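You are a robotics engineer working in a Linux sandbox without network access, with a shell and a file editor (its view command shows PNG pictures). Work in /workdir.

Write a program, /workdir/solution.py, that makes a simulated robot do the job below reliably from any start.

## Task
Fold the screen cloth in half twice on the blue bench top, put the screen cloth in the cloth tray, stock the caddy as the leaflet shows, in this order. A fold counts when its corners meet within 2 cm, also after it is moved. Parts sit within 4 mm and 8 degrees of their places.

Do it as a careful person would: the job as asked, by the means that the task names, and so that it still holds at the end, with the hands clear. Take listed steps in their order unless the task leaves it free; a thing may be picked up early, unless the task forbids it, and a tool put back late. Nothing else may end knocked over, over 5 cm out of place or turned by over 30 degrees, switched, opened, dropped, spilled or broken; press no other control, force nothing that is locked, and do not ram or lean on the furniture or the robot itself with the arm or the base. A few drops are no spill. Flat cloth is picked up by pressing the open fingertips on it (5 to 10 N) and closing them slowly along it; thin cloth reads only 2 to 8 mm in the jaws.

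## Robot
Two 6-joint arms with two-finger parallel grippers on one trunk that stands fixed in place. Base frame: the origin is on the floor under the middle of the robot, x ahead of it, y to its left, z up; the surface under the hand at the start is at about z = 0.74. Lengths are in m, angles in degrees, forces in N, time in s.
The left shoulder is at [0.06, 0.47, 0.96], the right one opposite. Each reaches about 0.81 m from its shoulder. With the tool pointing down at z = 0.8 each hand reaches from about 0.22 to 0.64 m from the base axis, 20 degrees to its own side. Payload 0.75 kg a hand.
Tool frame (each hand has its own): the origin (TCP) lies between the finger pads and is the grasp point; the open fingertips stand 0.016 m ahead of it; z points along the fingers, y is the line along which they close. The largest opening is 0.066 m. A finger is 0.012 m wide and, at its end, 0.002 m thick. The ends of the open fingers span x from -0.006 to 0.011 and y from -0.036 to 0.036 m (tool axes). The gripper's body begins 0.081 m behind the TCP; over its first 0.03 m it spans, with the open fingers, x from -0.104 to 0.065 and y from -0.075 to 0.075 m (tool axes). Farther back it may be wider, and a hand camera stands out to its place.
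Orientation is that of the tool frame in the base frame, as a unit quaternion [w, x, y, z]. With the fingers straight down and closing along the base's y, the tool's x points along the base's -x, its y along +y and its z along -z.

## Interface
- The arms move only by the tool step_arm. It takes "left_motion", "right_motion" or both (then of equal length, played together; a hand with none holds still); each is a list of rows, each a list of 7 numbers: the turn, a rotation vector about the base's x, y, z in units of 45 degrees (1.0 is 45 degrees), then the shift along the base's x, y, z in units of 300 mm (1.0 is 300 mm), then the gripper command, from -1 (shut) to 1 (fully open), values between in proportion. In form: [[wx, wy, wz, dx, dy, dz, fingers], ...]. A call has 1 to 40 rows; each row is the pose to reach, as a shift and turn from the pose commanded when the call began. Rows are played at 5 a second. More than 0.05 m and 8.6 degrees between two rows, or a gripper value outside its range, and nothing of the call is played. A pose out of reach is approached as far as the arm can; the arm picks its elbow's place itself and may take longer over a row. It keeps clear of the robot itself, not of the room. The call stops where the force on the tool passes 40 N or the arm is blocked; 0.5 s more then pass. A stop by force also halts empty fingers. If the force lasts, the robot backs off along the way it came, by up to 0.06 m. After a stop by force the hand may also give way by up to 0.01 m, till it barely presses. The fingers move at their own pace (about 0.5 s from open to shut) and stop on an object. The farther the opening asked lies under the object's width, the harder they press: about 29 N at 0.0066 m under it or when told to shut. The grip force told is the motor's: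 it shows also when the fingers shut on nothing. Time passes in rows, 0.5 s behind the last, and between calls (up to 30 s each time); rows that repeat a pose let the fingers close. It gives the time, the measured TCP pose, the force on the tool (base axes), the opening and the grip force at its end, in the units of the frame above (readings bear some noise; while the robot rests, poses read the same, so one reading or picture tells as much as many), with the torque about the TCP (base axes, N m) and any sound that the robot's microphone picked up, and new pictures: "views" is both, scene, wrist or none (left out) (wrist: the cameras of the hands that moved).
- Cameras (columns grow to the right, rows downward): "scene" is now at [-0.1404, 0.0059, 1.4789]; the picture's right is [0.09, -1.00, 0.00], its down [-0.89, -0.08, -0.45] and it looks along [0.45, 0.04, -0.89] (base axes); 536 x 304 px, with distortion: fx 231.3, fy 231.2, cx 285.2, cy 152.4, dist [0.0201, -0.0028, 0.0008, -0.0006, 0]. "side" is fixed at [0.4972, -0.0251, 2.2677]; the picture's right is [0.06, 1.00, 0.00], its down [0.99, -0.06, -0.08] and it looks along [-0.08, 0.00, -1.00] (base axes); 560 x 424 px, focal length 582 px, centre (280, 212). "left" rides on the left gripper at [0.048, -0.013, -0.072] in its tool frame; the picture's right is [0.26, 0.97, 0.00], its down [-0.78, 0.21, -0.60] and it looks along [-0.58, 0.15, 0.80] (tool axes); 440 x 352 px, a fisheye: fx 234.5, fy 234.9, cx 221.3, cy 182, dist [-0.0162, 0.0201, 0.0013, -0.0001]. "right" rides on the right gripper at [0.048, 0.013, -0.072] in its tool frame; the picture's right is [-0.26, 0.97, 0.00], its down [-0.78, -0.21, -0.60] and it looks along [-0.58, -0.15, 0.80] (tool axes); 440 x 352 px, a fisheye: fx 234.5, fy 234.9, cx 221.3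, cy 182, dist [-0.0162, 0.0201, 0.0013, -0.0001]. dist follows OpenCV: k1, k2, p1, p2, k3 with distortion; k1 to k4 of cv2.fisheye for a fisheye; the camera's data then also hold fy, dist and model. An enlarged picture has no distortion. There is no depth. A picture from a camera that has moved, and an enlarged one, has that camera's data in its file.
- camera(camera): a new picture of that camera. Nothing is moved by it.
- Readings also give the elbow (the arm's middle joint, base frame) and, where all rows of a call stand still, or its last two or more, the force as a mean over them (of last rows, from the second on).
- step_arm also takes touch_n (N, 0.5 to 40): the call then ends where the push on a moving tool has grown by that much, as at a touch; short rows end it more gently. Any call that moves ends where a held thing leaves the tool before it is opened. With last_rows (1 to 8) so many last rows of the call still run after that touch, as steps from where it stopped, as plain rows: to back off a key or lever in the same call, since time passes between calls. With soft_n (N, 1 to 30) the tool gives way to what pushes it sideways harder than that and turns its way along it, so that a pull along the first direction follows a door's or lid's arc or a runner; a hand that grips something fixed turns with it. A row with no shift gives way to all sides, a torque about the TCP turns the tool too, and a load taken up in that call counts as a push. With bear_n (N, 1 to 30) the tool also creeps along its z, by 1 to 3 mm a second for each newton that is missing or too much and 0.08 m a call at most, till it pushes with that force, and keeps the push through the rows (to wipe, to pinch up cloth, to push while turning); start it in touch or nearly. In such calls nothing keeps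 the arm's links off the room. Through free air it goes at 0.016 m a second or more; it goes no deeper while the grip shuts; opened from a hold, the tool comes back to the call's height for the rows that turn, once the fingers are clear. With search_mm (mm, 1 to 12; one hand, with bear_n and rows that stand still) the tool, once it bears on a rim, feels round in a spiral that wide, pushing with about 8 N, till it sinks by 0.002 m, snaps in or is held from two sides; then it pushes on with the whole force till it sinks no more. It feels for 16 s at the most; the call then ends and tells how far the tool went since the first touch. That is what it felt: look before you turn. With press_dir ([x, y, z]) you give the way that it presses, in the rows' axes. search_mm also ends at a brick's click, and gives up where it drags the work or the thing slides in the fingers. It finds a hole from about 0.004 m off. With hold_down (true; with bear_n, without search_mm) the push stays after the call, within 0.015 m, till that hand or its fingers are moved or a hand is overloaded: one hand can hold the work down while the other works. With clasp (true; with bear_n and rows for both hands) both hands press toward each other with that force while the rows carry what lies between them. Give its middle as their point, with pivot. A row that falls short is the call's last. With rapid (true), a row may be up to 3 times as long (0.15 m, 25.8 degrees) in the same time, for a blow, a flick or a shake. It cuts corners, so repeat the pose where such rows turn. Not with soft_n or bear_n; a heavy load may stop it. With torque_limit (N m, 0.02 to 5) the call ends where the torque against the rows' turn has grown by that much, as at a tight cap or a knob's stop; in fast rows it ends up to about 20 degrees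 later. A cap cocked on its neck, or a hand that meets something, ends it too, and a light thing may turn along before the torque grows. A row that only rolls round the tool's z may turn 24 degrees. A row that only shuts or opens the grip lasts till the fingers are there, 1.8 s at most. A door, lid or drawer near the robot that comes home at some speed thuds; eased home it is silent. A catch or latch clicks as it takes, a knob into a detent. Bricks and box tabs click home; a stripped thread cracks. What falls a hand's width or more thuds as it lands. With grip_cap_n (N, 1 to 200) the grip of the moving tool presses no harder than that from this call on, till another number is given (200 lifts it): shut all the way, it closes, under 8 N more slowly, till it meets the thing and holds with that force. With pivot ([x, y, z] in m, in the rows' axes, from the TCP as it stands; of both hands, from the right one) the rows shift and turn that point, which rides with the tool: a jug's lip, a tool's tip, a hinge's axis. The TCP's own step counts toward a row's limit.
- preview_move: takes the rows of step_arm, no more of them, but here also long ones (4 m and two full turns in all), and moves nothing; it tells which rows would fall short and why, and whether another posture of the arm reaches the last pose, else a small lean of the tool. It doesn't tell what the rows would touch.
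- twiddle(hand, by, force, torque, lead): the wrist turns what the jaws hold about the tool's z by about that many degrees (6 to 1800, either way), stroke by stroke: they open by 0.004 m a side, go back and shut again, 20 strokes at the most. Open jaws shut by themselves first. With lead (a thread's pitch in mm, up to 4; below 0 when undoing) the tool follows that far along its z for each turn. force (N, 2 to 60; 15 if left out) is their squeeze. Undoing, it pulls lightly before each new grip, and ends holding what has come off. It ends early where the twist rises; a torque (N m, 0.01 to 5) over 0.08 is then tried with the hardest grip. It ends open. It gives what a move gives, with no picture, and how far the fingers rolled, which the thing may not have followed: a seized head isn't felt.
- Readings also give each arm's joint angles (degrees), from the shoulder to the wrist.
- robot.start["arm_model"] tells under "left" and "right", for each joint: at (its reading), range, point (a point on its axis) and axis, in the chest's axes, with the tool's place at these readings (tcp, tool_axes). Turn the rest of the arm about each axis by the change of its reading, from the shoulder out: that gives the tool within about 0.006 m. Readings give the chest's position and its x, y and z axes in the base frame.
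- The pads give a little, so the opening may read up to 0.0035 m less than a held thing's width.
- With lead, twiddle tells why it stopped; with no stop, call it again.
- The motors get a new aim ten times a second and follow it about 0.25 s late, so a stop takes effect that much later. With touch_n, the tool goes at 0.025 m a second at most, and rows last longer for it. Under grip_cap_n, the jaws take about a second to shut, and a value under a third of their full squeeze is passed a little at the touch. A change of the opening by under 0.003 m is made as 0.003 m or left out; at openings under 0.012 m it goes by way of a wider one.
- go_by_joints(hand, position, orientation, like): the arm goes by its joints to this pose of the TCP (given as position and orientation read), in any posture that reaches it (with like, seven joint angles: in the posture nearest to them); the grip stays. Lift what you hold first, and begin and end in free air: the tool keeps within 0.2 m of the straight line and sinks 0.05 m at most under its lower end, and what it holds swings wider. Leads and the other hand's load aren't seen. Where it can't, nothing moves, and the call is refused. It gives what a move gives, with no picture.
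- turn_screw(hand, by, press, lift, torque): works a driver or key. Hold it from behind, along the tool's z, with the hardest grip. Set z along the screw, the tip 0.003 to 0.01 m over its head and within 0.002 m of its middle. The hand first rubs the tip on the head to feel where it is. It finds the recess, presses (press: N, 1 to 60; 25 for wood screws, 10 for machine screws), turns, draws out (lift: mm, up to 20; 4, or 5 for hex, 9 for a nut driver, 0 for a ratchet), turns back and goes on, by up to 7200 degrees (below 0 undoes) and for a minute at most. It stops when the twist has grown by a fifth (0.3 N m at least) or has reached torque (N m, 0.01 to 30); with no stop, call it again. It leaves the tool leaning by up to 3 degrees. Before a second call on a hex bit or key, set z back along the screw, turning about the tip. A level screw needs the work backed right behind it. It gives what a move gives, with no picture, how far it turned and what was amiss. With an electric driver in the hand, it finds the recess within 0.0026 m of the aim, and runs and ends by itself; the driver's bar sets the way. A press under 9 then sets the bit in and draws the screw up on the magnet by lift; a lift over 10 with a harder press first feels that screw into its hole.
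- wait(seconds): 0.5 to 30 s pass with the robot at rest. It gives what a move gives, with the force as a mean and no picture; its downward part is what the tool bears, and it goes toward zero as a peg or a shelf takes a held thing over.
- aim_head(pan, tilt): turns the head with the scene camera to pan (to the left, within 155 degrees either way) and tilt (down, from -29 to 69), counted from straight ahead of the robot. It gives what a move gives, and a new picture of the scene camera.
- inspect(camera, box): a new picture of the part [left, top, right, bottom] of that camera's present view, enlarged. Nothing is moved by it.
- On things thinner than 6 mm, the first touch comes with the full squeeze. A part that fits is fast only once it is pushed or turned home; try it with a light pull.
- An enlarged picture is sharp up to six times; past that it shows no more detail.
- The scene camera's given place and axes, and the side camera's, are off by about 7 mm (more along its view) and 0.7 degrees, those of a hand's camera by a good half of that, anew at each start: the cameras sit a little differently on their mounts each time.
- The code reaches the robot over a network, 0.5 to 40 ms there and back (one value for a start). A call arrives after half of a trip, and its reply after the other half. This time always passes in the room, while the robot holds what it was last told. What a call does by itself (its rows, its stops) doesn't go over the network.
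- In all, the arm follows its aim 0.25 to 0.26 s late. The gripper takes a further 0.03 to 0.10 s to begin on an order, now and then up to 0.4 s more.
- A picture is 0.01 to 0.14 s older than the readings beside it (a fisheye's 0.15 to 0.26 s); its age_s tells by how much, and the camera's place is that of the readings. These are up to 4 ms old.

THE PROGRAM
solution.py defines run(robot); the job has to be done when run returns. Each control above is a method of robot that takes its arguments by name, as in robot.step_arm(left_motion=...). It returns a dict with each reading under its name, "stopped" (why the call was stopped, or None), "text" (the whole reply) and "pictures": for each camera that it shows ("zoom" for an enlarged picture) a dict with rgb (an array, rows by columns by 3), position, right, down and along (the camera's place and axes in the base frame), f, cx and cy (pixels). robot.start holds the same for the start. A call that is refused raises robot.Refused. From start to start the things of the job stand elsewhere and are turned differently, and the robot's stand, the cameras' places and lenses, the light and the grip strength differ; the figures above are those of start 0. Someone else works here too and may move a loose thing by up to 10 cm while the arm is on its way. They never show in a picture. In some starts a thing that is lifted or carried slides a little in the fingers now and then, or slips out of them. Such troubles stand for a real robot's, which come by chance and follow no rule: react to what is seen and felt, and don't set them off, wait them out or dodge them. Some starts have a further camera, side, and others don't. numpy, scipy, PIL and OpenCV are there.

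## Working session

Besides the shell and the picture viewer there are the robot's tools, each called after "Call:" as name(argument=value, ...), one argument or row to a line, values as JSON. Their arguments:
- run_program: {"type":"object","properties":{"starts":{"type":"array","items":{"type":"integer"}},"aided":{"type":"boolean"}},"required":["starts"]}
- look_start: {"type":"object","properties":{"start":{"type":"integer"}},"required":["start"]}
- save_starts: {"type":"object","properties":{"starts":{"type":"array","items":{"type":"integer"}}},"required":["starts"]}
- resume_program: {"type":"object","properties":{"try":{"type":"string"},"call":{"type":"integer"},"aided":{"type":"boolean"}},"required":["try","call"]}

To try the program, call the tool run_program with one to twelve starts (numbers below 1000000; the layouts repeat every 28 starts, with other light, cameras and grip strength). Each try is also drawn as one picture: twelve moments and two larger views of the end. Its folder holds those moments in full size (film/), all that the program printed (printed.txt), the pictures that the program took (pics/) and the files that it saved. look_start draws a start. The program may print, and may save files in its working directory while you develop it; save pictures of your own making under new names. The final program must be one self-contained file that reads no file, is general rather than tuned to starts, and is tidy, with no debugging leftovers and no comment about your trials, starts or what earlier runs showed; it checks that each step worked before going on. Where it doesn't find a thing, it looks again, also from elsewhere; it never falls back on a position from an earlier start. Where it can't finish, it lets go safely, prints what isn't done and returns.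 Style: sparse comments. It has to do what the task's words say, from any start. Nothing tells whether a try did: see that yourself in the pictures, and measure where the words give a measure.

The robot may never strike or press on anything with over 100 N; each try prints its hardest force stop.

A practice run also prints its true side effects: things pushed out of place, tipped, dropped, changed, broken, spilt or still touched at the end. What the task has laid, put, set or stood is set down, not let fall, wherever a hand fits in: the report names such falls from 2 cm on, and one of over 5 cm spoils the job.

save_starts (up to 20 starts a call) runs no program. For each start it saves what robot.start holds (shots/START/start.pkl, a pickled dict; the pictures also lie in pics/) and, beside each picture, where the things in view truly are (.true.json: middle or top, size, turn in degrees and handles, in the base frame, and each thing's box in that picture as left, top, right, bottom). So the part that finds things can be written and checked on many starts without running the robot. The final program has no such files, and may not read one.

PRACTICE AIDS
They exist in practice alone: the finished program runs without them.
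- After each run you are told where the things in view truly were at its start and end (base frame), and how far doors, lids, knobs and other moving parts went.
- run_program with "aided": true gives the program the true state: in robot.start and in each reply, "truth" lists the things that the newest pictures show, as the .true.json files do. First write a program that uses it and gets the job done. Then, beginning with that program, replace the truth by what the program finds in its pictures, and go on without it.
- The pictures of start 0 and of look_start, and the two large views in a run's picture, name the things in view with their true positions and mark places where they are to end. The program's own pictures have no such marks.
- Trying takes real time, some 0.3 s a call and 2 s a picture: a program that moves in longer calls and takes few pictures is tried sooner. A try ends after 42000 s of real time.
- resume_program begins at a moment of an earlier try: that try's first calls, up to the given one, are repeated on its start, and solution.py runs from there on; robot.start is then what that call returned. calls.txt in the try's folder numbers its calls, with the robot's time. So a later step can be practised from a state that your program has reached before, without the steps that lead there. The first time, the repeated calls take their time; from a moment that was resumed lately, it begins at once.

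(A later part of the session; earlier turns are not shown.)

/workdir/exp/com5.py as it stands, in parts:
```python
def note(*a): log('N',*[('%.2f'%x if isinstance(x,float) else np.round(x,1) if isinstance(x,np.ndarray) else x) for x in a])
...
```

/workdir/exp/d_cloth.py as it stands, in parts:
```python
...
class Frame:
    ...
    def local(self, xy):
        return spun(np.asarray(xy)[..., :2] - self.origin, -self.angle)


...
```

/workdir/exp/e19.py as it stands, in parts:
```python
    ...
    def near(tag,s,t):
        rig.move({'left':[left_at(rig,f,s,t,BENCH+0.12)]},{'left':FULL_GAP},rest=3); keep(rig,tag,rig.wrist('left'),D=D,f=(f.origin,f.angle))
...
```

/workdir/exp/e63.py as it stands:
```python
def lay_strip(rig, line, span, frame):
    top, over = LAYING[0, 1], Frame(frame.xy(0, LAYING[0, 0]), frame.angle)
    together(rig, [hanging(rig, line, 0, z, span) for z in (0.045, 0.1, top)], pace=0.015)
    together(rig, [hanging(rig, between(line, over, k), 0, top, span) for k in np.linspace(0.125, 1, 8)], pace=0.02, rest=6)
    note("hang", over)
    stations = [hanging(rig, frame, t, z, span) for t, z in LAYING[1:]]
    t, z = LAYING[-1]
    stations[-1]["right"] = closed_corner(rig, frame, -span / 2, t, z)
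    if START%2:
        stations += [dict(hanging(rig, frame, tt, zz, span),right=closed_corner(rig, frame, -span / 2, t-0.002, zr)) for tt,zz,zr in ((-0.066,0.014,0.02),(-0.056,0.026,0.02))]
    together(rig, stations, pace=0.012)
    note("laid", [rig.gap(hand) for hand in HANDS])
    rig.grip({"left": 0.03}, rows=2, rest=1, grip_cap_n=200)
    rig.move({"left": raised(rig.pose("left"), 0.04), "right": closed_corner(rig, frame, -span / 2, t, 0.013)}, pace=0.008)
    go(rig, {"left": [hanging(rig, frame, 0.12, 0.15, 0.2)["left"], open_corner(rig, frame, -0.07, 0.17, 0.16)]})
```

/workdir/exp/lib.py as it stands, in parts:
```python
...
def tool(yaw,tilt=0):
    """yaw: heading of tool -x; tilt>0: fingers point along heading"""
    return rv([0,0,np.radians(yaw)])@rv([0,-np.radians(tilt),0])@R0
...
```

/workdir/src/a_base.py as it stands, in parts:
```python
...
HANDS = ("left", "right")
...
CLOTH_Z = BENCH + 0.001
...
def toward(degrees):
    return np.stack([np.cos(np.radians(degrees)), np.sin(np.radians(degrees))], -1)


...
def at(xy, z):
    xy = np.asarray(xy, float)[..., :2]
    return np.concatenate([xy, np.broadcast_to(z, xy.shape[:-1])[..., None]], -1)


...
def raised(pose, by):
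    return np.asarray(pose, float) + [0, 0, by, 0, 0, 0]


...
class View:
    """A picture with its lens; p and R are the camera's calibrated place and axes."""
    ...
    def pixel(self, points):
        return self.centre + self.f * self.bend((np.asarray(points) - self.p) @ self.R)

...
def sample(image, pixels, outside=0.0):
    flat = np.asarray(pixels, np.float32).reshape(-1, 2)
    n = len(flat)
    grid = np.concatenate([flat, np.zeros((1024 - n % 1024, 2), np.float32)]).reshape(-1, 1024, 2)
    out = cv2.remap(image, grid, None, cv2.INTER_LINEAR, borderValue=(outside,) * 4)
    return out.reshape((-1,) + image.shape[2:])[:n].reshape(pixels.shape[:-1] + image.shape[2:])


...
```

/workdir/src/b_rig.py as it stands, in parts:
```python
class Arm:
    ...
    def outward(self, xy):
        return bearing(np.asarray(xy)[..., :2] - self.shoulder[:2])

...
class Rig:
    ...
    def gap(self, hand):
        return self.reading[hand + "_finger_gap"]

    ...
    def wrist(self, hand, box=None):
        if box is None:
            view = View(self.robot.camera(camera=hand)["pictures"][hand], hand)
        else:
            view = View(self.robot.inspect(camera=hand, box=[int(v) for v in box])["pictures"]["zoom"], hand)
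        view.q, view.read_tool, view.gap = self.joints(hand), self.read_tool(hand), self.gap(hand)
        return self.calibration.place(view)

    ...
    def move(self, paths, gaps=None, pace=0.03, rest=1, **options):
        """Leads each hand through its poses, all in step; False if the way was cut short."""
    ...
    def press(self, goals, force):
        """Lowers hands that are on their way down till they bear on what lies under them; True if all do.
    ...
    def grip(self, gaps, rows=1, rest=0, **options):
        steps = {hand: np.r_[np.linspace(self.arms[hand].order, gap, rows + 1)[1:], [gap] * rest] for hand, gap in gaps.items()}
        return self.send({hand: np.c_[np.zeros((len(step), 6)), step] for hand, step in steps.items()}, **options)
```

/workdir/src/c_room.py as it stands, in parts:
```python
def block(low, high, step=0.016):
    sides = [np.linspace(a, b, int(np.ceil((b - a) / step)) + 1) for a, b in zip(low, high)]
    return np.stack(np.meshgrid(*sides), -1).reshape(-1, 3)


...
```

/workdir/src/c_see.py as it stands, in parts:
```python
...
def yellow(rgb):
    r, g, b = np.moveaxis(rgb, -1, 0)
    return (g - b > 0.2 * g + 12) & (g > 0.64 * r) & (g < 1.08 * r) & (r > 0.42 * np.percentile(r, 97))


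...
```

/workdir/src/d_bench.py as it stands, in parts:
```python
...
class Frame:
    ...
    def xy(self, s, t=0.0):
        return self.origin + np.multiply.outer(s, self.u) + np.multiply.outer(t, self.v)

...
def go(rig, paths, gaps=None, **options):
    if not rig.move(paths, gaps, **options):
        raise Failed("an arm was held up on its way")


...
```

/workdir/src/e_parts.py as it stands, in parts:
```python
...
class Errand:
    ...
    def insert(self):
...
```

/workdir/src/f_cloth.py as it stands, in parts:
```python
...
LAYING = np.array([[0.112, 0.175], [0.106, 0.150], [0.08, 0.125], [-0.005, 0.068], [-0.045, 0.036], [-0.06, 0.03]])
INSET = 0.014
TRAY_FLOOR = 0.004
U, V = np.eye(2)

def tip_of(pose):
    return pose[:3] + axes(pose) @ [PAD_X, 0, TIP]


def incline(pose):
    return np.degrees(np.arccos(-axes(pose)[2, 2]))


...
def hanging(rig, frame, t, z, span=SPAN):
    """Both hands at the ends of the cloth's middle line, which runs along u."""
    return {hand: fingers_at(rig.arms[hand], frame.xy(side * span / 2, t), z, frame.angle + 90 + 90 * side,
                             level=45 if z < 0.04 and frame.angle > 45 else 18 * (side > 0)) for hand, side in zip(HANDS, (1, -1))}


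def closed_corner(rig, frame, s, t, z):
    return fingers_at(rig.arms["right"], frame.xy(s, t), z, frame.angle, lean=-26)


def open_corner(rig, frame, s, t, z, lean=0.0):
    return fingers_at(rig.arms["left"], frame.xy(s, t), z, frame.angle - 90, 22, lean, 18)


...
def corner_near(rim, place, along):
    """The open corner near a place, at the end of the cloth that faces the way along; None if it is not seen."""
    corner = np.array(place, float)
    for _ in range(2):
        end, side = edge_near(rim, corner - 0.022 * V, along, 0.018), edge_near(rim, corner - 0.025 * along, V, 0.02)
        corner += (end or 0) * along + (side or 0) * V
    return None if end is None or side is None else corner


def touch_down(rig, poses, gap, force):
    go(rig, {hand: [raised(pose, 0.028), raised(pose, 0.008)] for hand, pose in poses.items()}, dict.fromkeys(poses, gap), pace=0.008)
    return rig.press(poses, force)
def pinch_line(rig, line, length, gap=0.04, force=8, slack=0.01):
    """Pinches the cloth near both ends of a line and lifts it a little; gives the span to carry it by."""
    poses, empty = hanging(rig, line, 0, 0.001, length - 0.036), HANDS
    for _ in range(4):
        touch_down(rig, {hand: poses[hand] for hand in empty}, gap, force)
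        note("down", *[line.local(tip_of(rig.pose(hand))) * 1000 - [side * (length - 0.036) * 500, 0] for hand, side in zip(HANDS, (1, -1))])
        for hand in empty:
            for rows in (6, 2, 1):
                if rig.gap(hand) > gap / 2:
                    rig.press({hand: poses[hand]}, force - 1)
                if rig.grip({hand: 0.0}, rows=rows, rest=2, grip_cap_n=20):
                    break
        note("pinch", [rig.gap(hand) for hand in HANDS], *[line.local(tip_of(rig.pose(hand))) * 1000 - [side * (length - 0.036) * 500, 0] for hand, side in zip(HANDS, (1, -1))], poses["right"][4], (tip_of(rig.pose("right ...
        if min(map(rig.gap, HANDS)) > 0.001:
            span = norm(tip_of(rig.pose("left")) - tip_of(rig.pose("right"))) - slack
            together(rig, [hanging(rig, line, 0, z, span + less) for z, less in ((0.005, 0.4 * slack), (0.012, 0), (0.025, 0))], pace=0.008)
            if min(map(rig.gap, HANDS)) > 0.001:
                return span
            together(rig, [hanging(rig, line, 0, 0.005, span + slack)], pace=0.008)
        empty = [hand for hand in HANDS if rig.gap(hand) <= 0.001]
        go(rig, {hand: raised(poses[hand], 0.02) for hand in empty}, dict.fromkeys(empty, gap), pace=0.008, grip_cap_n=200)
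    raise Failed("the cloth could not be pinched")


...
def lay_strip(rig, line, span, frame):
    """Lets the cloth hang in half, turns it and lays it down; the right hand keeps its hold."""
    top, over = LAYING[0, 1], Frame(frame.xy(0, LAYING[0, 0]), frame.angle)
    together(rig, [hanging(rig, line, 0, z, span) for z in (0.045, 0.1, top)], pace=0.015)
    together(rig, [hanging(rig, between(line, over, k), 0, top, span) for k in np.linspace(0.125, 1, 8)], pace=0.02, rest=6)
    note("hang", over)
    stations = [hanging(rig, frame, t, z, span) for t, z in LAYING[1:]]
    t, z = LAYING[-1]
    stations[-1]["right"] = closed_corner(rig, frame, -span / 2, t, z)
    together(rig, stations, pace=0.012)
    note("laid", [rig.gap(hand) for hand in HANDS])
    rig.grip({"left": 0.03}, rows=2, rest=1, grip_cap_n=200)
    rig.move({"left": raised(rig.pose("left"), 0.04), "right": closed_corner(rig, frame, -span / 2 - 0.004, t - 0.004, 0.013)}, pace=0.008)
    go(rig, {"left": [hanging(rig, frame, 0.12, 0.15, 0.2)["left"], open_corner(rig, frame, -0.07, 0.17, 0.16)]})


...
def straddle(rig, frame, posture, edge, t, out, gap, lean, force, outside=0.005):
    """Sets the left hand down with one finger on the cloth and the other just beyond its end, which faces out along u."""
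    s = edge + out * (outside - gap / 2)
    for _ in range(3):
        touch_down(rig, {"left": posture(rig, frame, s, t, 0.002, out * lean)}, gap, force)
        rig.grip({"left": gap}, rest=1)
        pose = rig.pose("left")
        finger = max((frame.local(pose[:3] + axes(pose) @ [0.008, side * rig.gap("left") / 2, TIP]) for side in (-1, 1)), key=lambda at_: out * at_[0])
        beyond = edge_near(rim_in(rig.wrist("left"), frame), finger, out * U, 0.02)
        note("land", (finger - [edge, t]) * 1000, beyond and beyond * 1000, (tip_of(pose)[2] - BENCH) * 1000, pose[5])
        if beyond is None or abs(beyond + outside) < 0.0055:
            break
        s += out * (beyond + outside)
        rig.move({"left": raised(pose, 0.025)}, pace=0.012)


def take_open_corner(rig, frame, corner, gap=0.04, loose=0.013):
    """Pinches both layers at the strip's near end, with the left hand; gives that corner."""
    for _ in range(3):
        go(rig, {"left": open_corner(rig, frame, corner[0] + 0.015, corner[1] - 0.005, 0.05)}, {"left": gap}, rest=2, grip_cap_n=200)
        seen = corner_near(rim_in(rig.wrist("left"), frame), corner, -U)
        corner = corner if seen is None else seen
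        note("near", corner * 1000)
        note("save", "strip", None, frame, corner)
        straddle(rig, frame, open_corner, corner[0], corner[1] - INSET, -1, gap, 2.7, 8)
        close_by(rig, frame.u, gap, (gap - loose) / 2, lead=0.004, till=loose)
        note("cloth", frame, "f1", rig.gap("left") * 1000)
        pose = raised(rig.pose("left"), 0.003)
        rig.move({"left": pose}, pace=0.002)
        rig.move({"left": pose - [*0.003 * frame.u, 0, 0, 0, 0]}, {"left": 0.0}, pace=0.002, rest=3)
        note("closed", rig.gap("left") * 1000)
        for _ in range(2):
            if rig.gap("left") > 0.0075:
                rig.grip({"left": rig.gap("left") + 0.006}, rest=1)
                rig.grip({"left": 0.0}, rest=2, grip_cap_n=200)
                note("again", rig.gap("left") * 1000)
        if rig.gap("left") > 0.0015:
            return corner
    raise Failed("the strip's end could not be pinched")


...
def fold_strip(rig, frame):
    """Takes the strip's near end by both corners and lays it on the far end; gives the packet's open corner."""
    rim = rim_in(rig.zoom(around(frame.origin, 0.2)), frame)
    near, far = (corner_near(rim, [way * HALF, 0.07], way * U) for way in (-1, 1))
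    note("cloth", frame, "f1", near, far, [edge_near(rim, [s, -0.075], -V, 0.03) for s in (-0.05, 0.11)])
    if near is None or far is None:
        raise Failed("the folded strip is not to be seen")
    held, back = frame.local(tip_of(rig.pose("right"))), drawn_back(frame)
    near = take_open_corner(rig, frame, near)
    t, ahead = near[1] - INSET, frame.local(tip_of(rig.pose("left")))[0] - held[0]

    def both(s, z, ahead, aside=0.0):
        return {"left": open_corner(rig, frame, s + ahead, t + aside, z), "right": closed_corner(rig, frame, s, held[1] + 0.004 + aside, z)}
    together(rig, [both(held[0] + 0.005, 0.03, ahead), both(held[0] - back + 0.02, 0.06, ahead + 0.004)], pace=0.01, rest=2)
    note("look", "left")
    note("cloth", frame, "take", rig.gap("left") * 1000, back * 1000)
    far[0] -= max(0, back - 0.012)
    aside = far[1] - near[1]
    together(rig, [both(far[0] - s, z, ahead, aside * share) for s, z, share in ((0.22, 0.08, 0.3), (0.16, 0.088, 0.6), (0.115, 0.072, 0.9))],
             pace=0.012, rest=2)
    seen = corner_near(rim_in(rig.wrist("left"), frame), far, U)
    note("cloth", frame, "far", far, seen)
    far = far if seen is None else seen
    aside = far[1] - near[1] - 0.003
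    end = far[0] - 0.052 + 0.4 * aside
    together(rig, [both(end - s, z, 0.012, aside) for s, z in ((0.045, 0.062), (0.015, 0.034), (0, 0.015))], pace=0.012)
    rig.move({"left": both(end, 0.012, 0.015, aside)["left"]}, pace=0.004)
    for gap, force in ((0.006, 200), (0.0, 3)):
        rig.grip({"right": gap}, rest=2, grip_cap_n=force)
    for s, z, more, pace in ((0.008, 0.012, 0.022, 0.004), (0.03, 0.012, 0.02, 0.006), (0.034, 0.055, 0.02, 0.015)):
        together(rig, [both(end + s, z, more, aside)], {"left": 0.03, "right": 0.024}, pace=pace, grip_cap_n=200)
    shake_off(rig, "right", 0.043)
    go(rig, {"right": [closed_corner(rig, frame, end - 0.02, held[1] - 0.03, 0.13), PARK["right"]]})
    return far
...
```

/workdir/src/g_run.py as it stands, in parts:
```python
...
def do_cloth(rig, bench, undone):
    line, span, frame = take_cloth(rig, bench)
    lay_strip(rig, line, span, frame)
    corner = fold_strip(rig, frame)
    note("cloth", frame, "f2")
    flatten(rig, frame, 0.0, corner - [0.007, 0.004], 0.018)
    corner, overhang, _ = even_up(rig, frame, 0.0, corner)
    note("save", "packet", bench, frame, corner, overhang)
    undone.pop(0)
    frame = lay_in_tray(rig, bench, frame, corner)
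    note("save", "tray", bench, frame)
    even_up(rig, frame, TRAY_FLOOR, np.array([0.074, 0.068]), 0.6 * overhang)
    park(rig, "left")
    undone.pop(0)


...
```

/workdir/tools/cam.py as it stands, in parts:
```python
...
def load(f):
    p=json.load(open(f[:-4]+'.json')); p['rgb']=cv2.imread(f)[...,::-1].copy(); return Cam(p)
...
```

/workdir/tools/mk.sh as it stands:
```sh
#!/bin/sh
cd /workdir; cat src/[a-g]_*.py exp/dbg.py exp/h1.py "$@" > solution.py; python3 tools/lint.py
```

```bash
cd /workdir && cat > /tmp/q.py <<'E'
import sys,glob,pickle,numpy as np,cv2
sys.path.insert(0,'/workdir/tools'); import ost
ims=[]
for run,frm,s in(('193','190',409),('194','184',387),('195','185',394)):
    G,g,rig,b,frame,corner=ost.load(frm,s)
    for f in sorted(glob.glob(f'/workdir/runs/{run}_start{s}/k_*l.pkl')):
        d=pickle.load(open(f,'rb')); v=G.View.__new__(G.View); v.__dict__.update(d['view']); v.rgb=v.rgb.astype(np.float32)
        if v.lens!='fisheye' or v.gap>0.015: continue
        tip=v.tool[0]+v.tool[1]@[G.PAD_X,0,G.TIP]
        if tip[2]<0.76: continue
        S,T=np.meshgrid(np.arange(-0.02,0.05,0.00025),np.arange(-0.05,0.02,0.00025))
        im=G.sample(v.rgb,v.pixel(G.at(frame.xy(corner[0]+S,corner[1]+T),G.CLOTH_Z))).astype(np.uint8).copy()
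        cv2.rectangle(im,(112,104),(136,152),(255,0,0),1); ims.append(np.vstack([im,cv2.resize(v.rgb.astype(np.uint8),(280,224))]))
        print(f[-30:],(frame.local(tip)-corner)*1000,G.yellow(im[105:152,113:136].astype(np.float32)).mean())
cv2.imwrite('/workdir/v/lost.png',np.hstack(ims)[...,::-1])
E
python3 /tmp/q.py
```

```text
r/runs/193_start409/k_017l.pkl [ 32.5547 -14.3577] 1.0
r/runs/193_start409/k_042l.pkl [ 33.0281 -18.2738] 0.0
r/runs/194_start387/k_017l.pkl [ 28.5867 -14.6363] 1.0
r/runs/194_start387/k_042l.pkl [ 31.4529 -16.8068] 0.0
r/runs/195_start394/k_017l.pkl [ 30.5672 -16.6873] 1.0
r/runs/195_start394/k_043l.pkl [ 30.909  -20.9564] 0.0
```

View /workdir/v/lost.png

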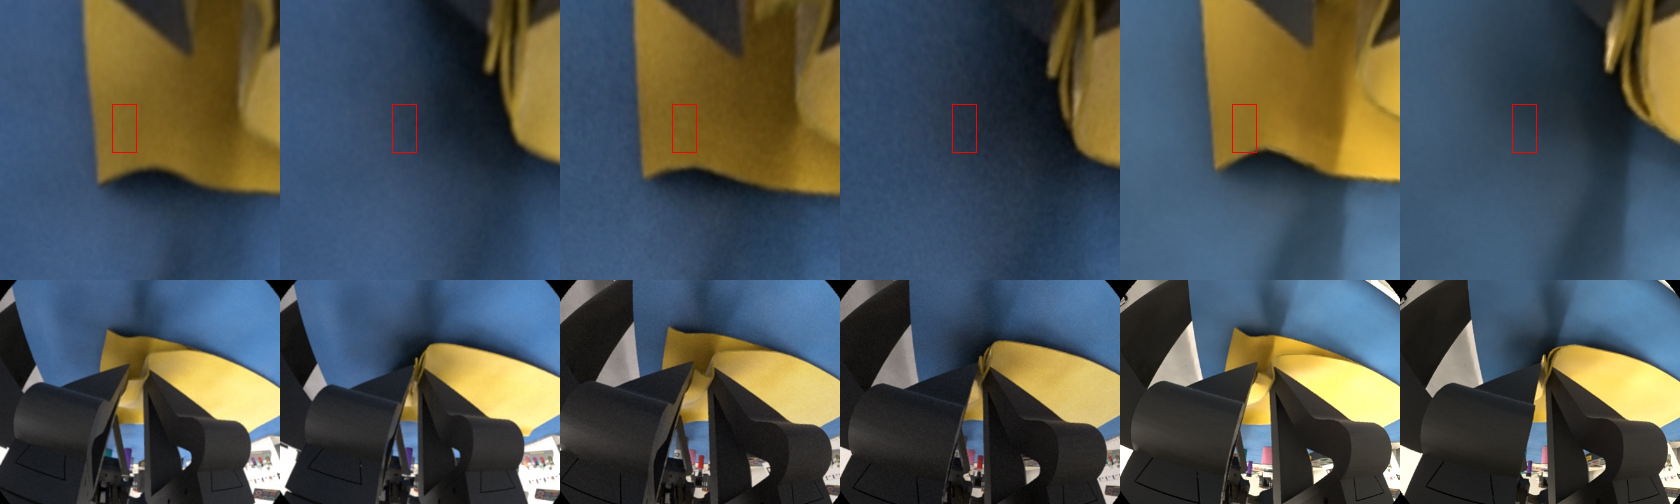

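```bash
cd /workdir && cp src/f_cloth.py old/f_cloth_197.py && python3 - <<'E'
p='src/f_cloth.py'; s=open(p).read()
def rep(a,b):
    global s
    assert s.count(a)==1,a
    s=s.replace(a,b)
rep('''    poses, empty = hanging(rig, line, 0, 0.001, length - 0.036), HANDS
''','''    poses, empty = hanging(rig, line, 0, 0.001, length - 0.036), HANDS
    for hand, pose in poses.items():
        pose[:2] -= CREEP * incline(pose) * toward(rig.arms[hand].outward(pose))
''')
rep('INSET = 0.014\n','INSET = 0.014\nCREEP = 0.00013  # A pressed hand slides outward, by this much for each degree of incline.\n')
rep('''closed_corner(rig, frame, -span / 2 - 0.004, t - 0.004, 0.013)}, pace=0.008)
    go(rig, {"left": [hanging(rig, frame, 0.12, 0.15, 0.2)["left"], open_corner(rig, frame, -0.07, 0.17, 0.16)]})
''','''closed_corner(rig, frame, -span / 2, t, 0.013)}, pace=0.008)


def crease_strip(rig, frame):
    """Strokes the pinch mark at the fold's far end flat, and takes the left hand out of the view."""
    def fingers(t, z, span=0.26):
        return hanging(rig, frame, t, z, span)["left"]
    rig.grip({"left": 0.0})
    go(rig, {"left": fingers(-0.048, 0.025)}, pace=0.012)
    go(rig, {"left": [fingers(-0.045, 0.008), fingers(-0.075, 0.006)]}, pace=0.005)
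    rig.press({"left": fingers(-0.075, 0.002)}, 4)
    go(rig, {"left": raised(rig.pose("left"), 0.03)}, pace=0.008)
    go(rig, {"left": [fingers(-0.06, 0.07), fingers(0.12, 0.15, 0.2), open_corner(rig, frame, -0.07, 0.17, 0.16)]})
''')
rep('''    for _ in range(3):
        go(rig, {"left": open_corner(rig, frame, corner[0] + 0.015''','''    for _ in range(4):
        go(rig, {"left": open_corner(rig, frame, corner[0] + 0.015''')
rep('''        for _ in range(2):
            if rig.gap("left") > 0.0075:
                rig.grip({"left": rig.gap("left") + 0.006}, rest=1)
                rig.grip({"left": 0.0}, rest=2, grip_cap_n=200)
                note("again", rig.gap("left") * 1000)
        if rig.gap("left") > 0.0015:
            return corner
''','''        if rig.gap("left") > 0.008:
            rig.grip({"left": rig.gap("left") + 0.006}, rest=1)
            rig.grip({"left": 0.0}, rest=2, grip_cap_n=200)
            note("again", rig.gap("left") * 1000)
        s, t = frame.local(tip_of(rig.pose("left")))
        rig.move({"left": open_corner(rig, frame, s + 0.005, t, 0.028)}, pace=0.01, rest=2)
        view, behind = rig.wrist("left"), block([s - 0.018, t - 0.015, 0], [s - 0.012, t - 0.004, 0], 0.002)
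        left_lying = sample(yellow(view.rgb).astype(np.float32), view.pixel(at(frame.xy(*behind[:, :2].T), CLOTH_Z))).mean()
        note("lifted", rig.gap("left") * 1000, float(left_lying))
        if left_lying < 0.5 and 0.0015 < rig.gap("left") < 0.009:
            return corner
        rig.move({"left": open_corner(rig, frame, s + 0.003, t, 0.008)}, pace=0.008)
        rig.move({"left": open_corner(rig, frame, s - 0.012, t, 0.008)}, {"left": gap}, pace=0.004, grip_cap_n=200)
''')
rep('''"""Pinches both layers at the strip's near end, with the left hand; gives that corner."""''','''"""Pinches both layers at the strip's near end with the left hand, and lifts them; gives that corner."""''')
rep('''frame.local(tip_of(rig.pose("left")))[0] - held[0]
''','''frame.local(tip_of(rig.pose("left")))[0] - 0.005 - held[0]
''')
rep('''    aside = far[1] - near[1] - 0.003
    end = far[0] - 0.052 + 0.4 * aside
''','''    aside = far[1] - near[1] - 0.001
    end = far[0] - (0.058 if rig.gap("left") < 0.0034 else 0.052) + 0.4 * aside
''')
open(p,'w').write(s)
p='src/g_run.py'; s=open(p).read()
rep('''    corner = fold_strip''','''    crease_strip(rig, frame)
    corner = fold_strip''')
open(p,'w').write(s)
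E
tools/mk.sh
```

```text
(no output)
```

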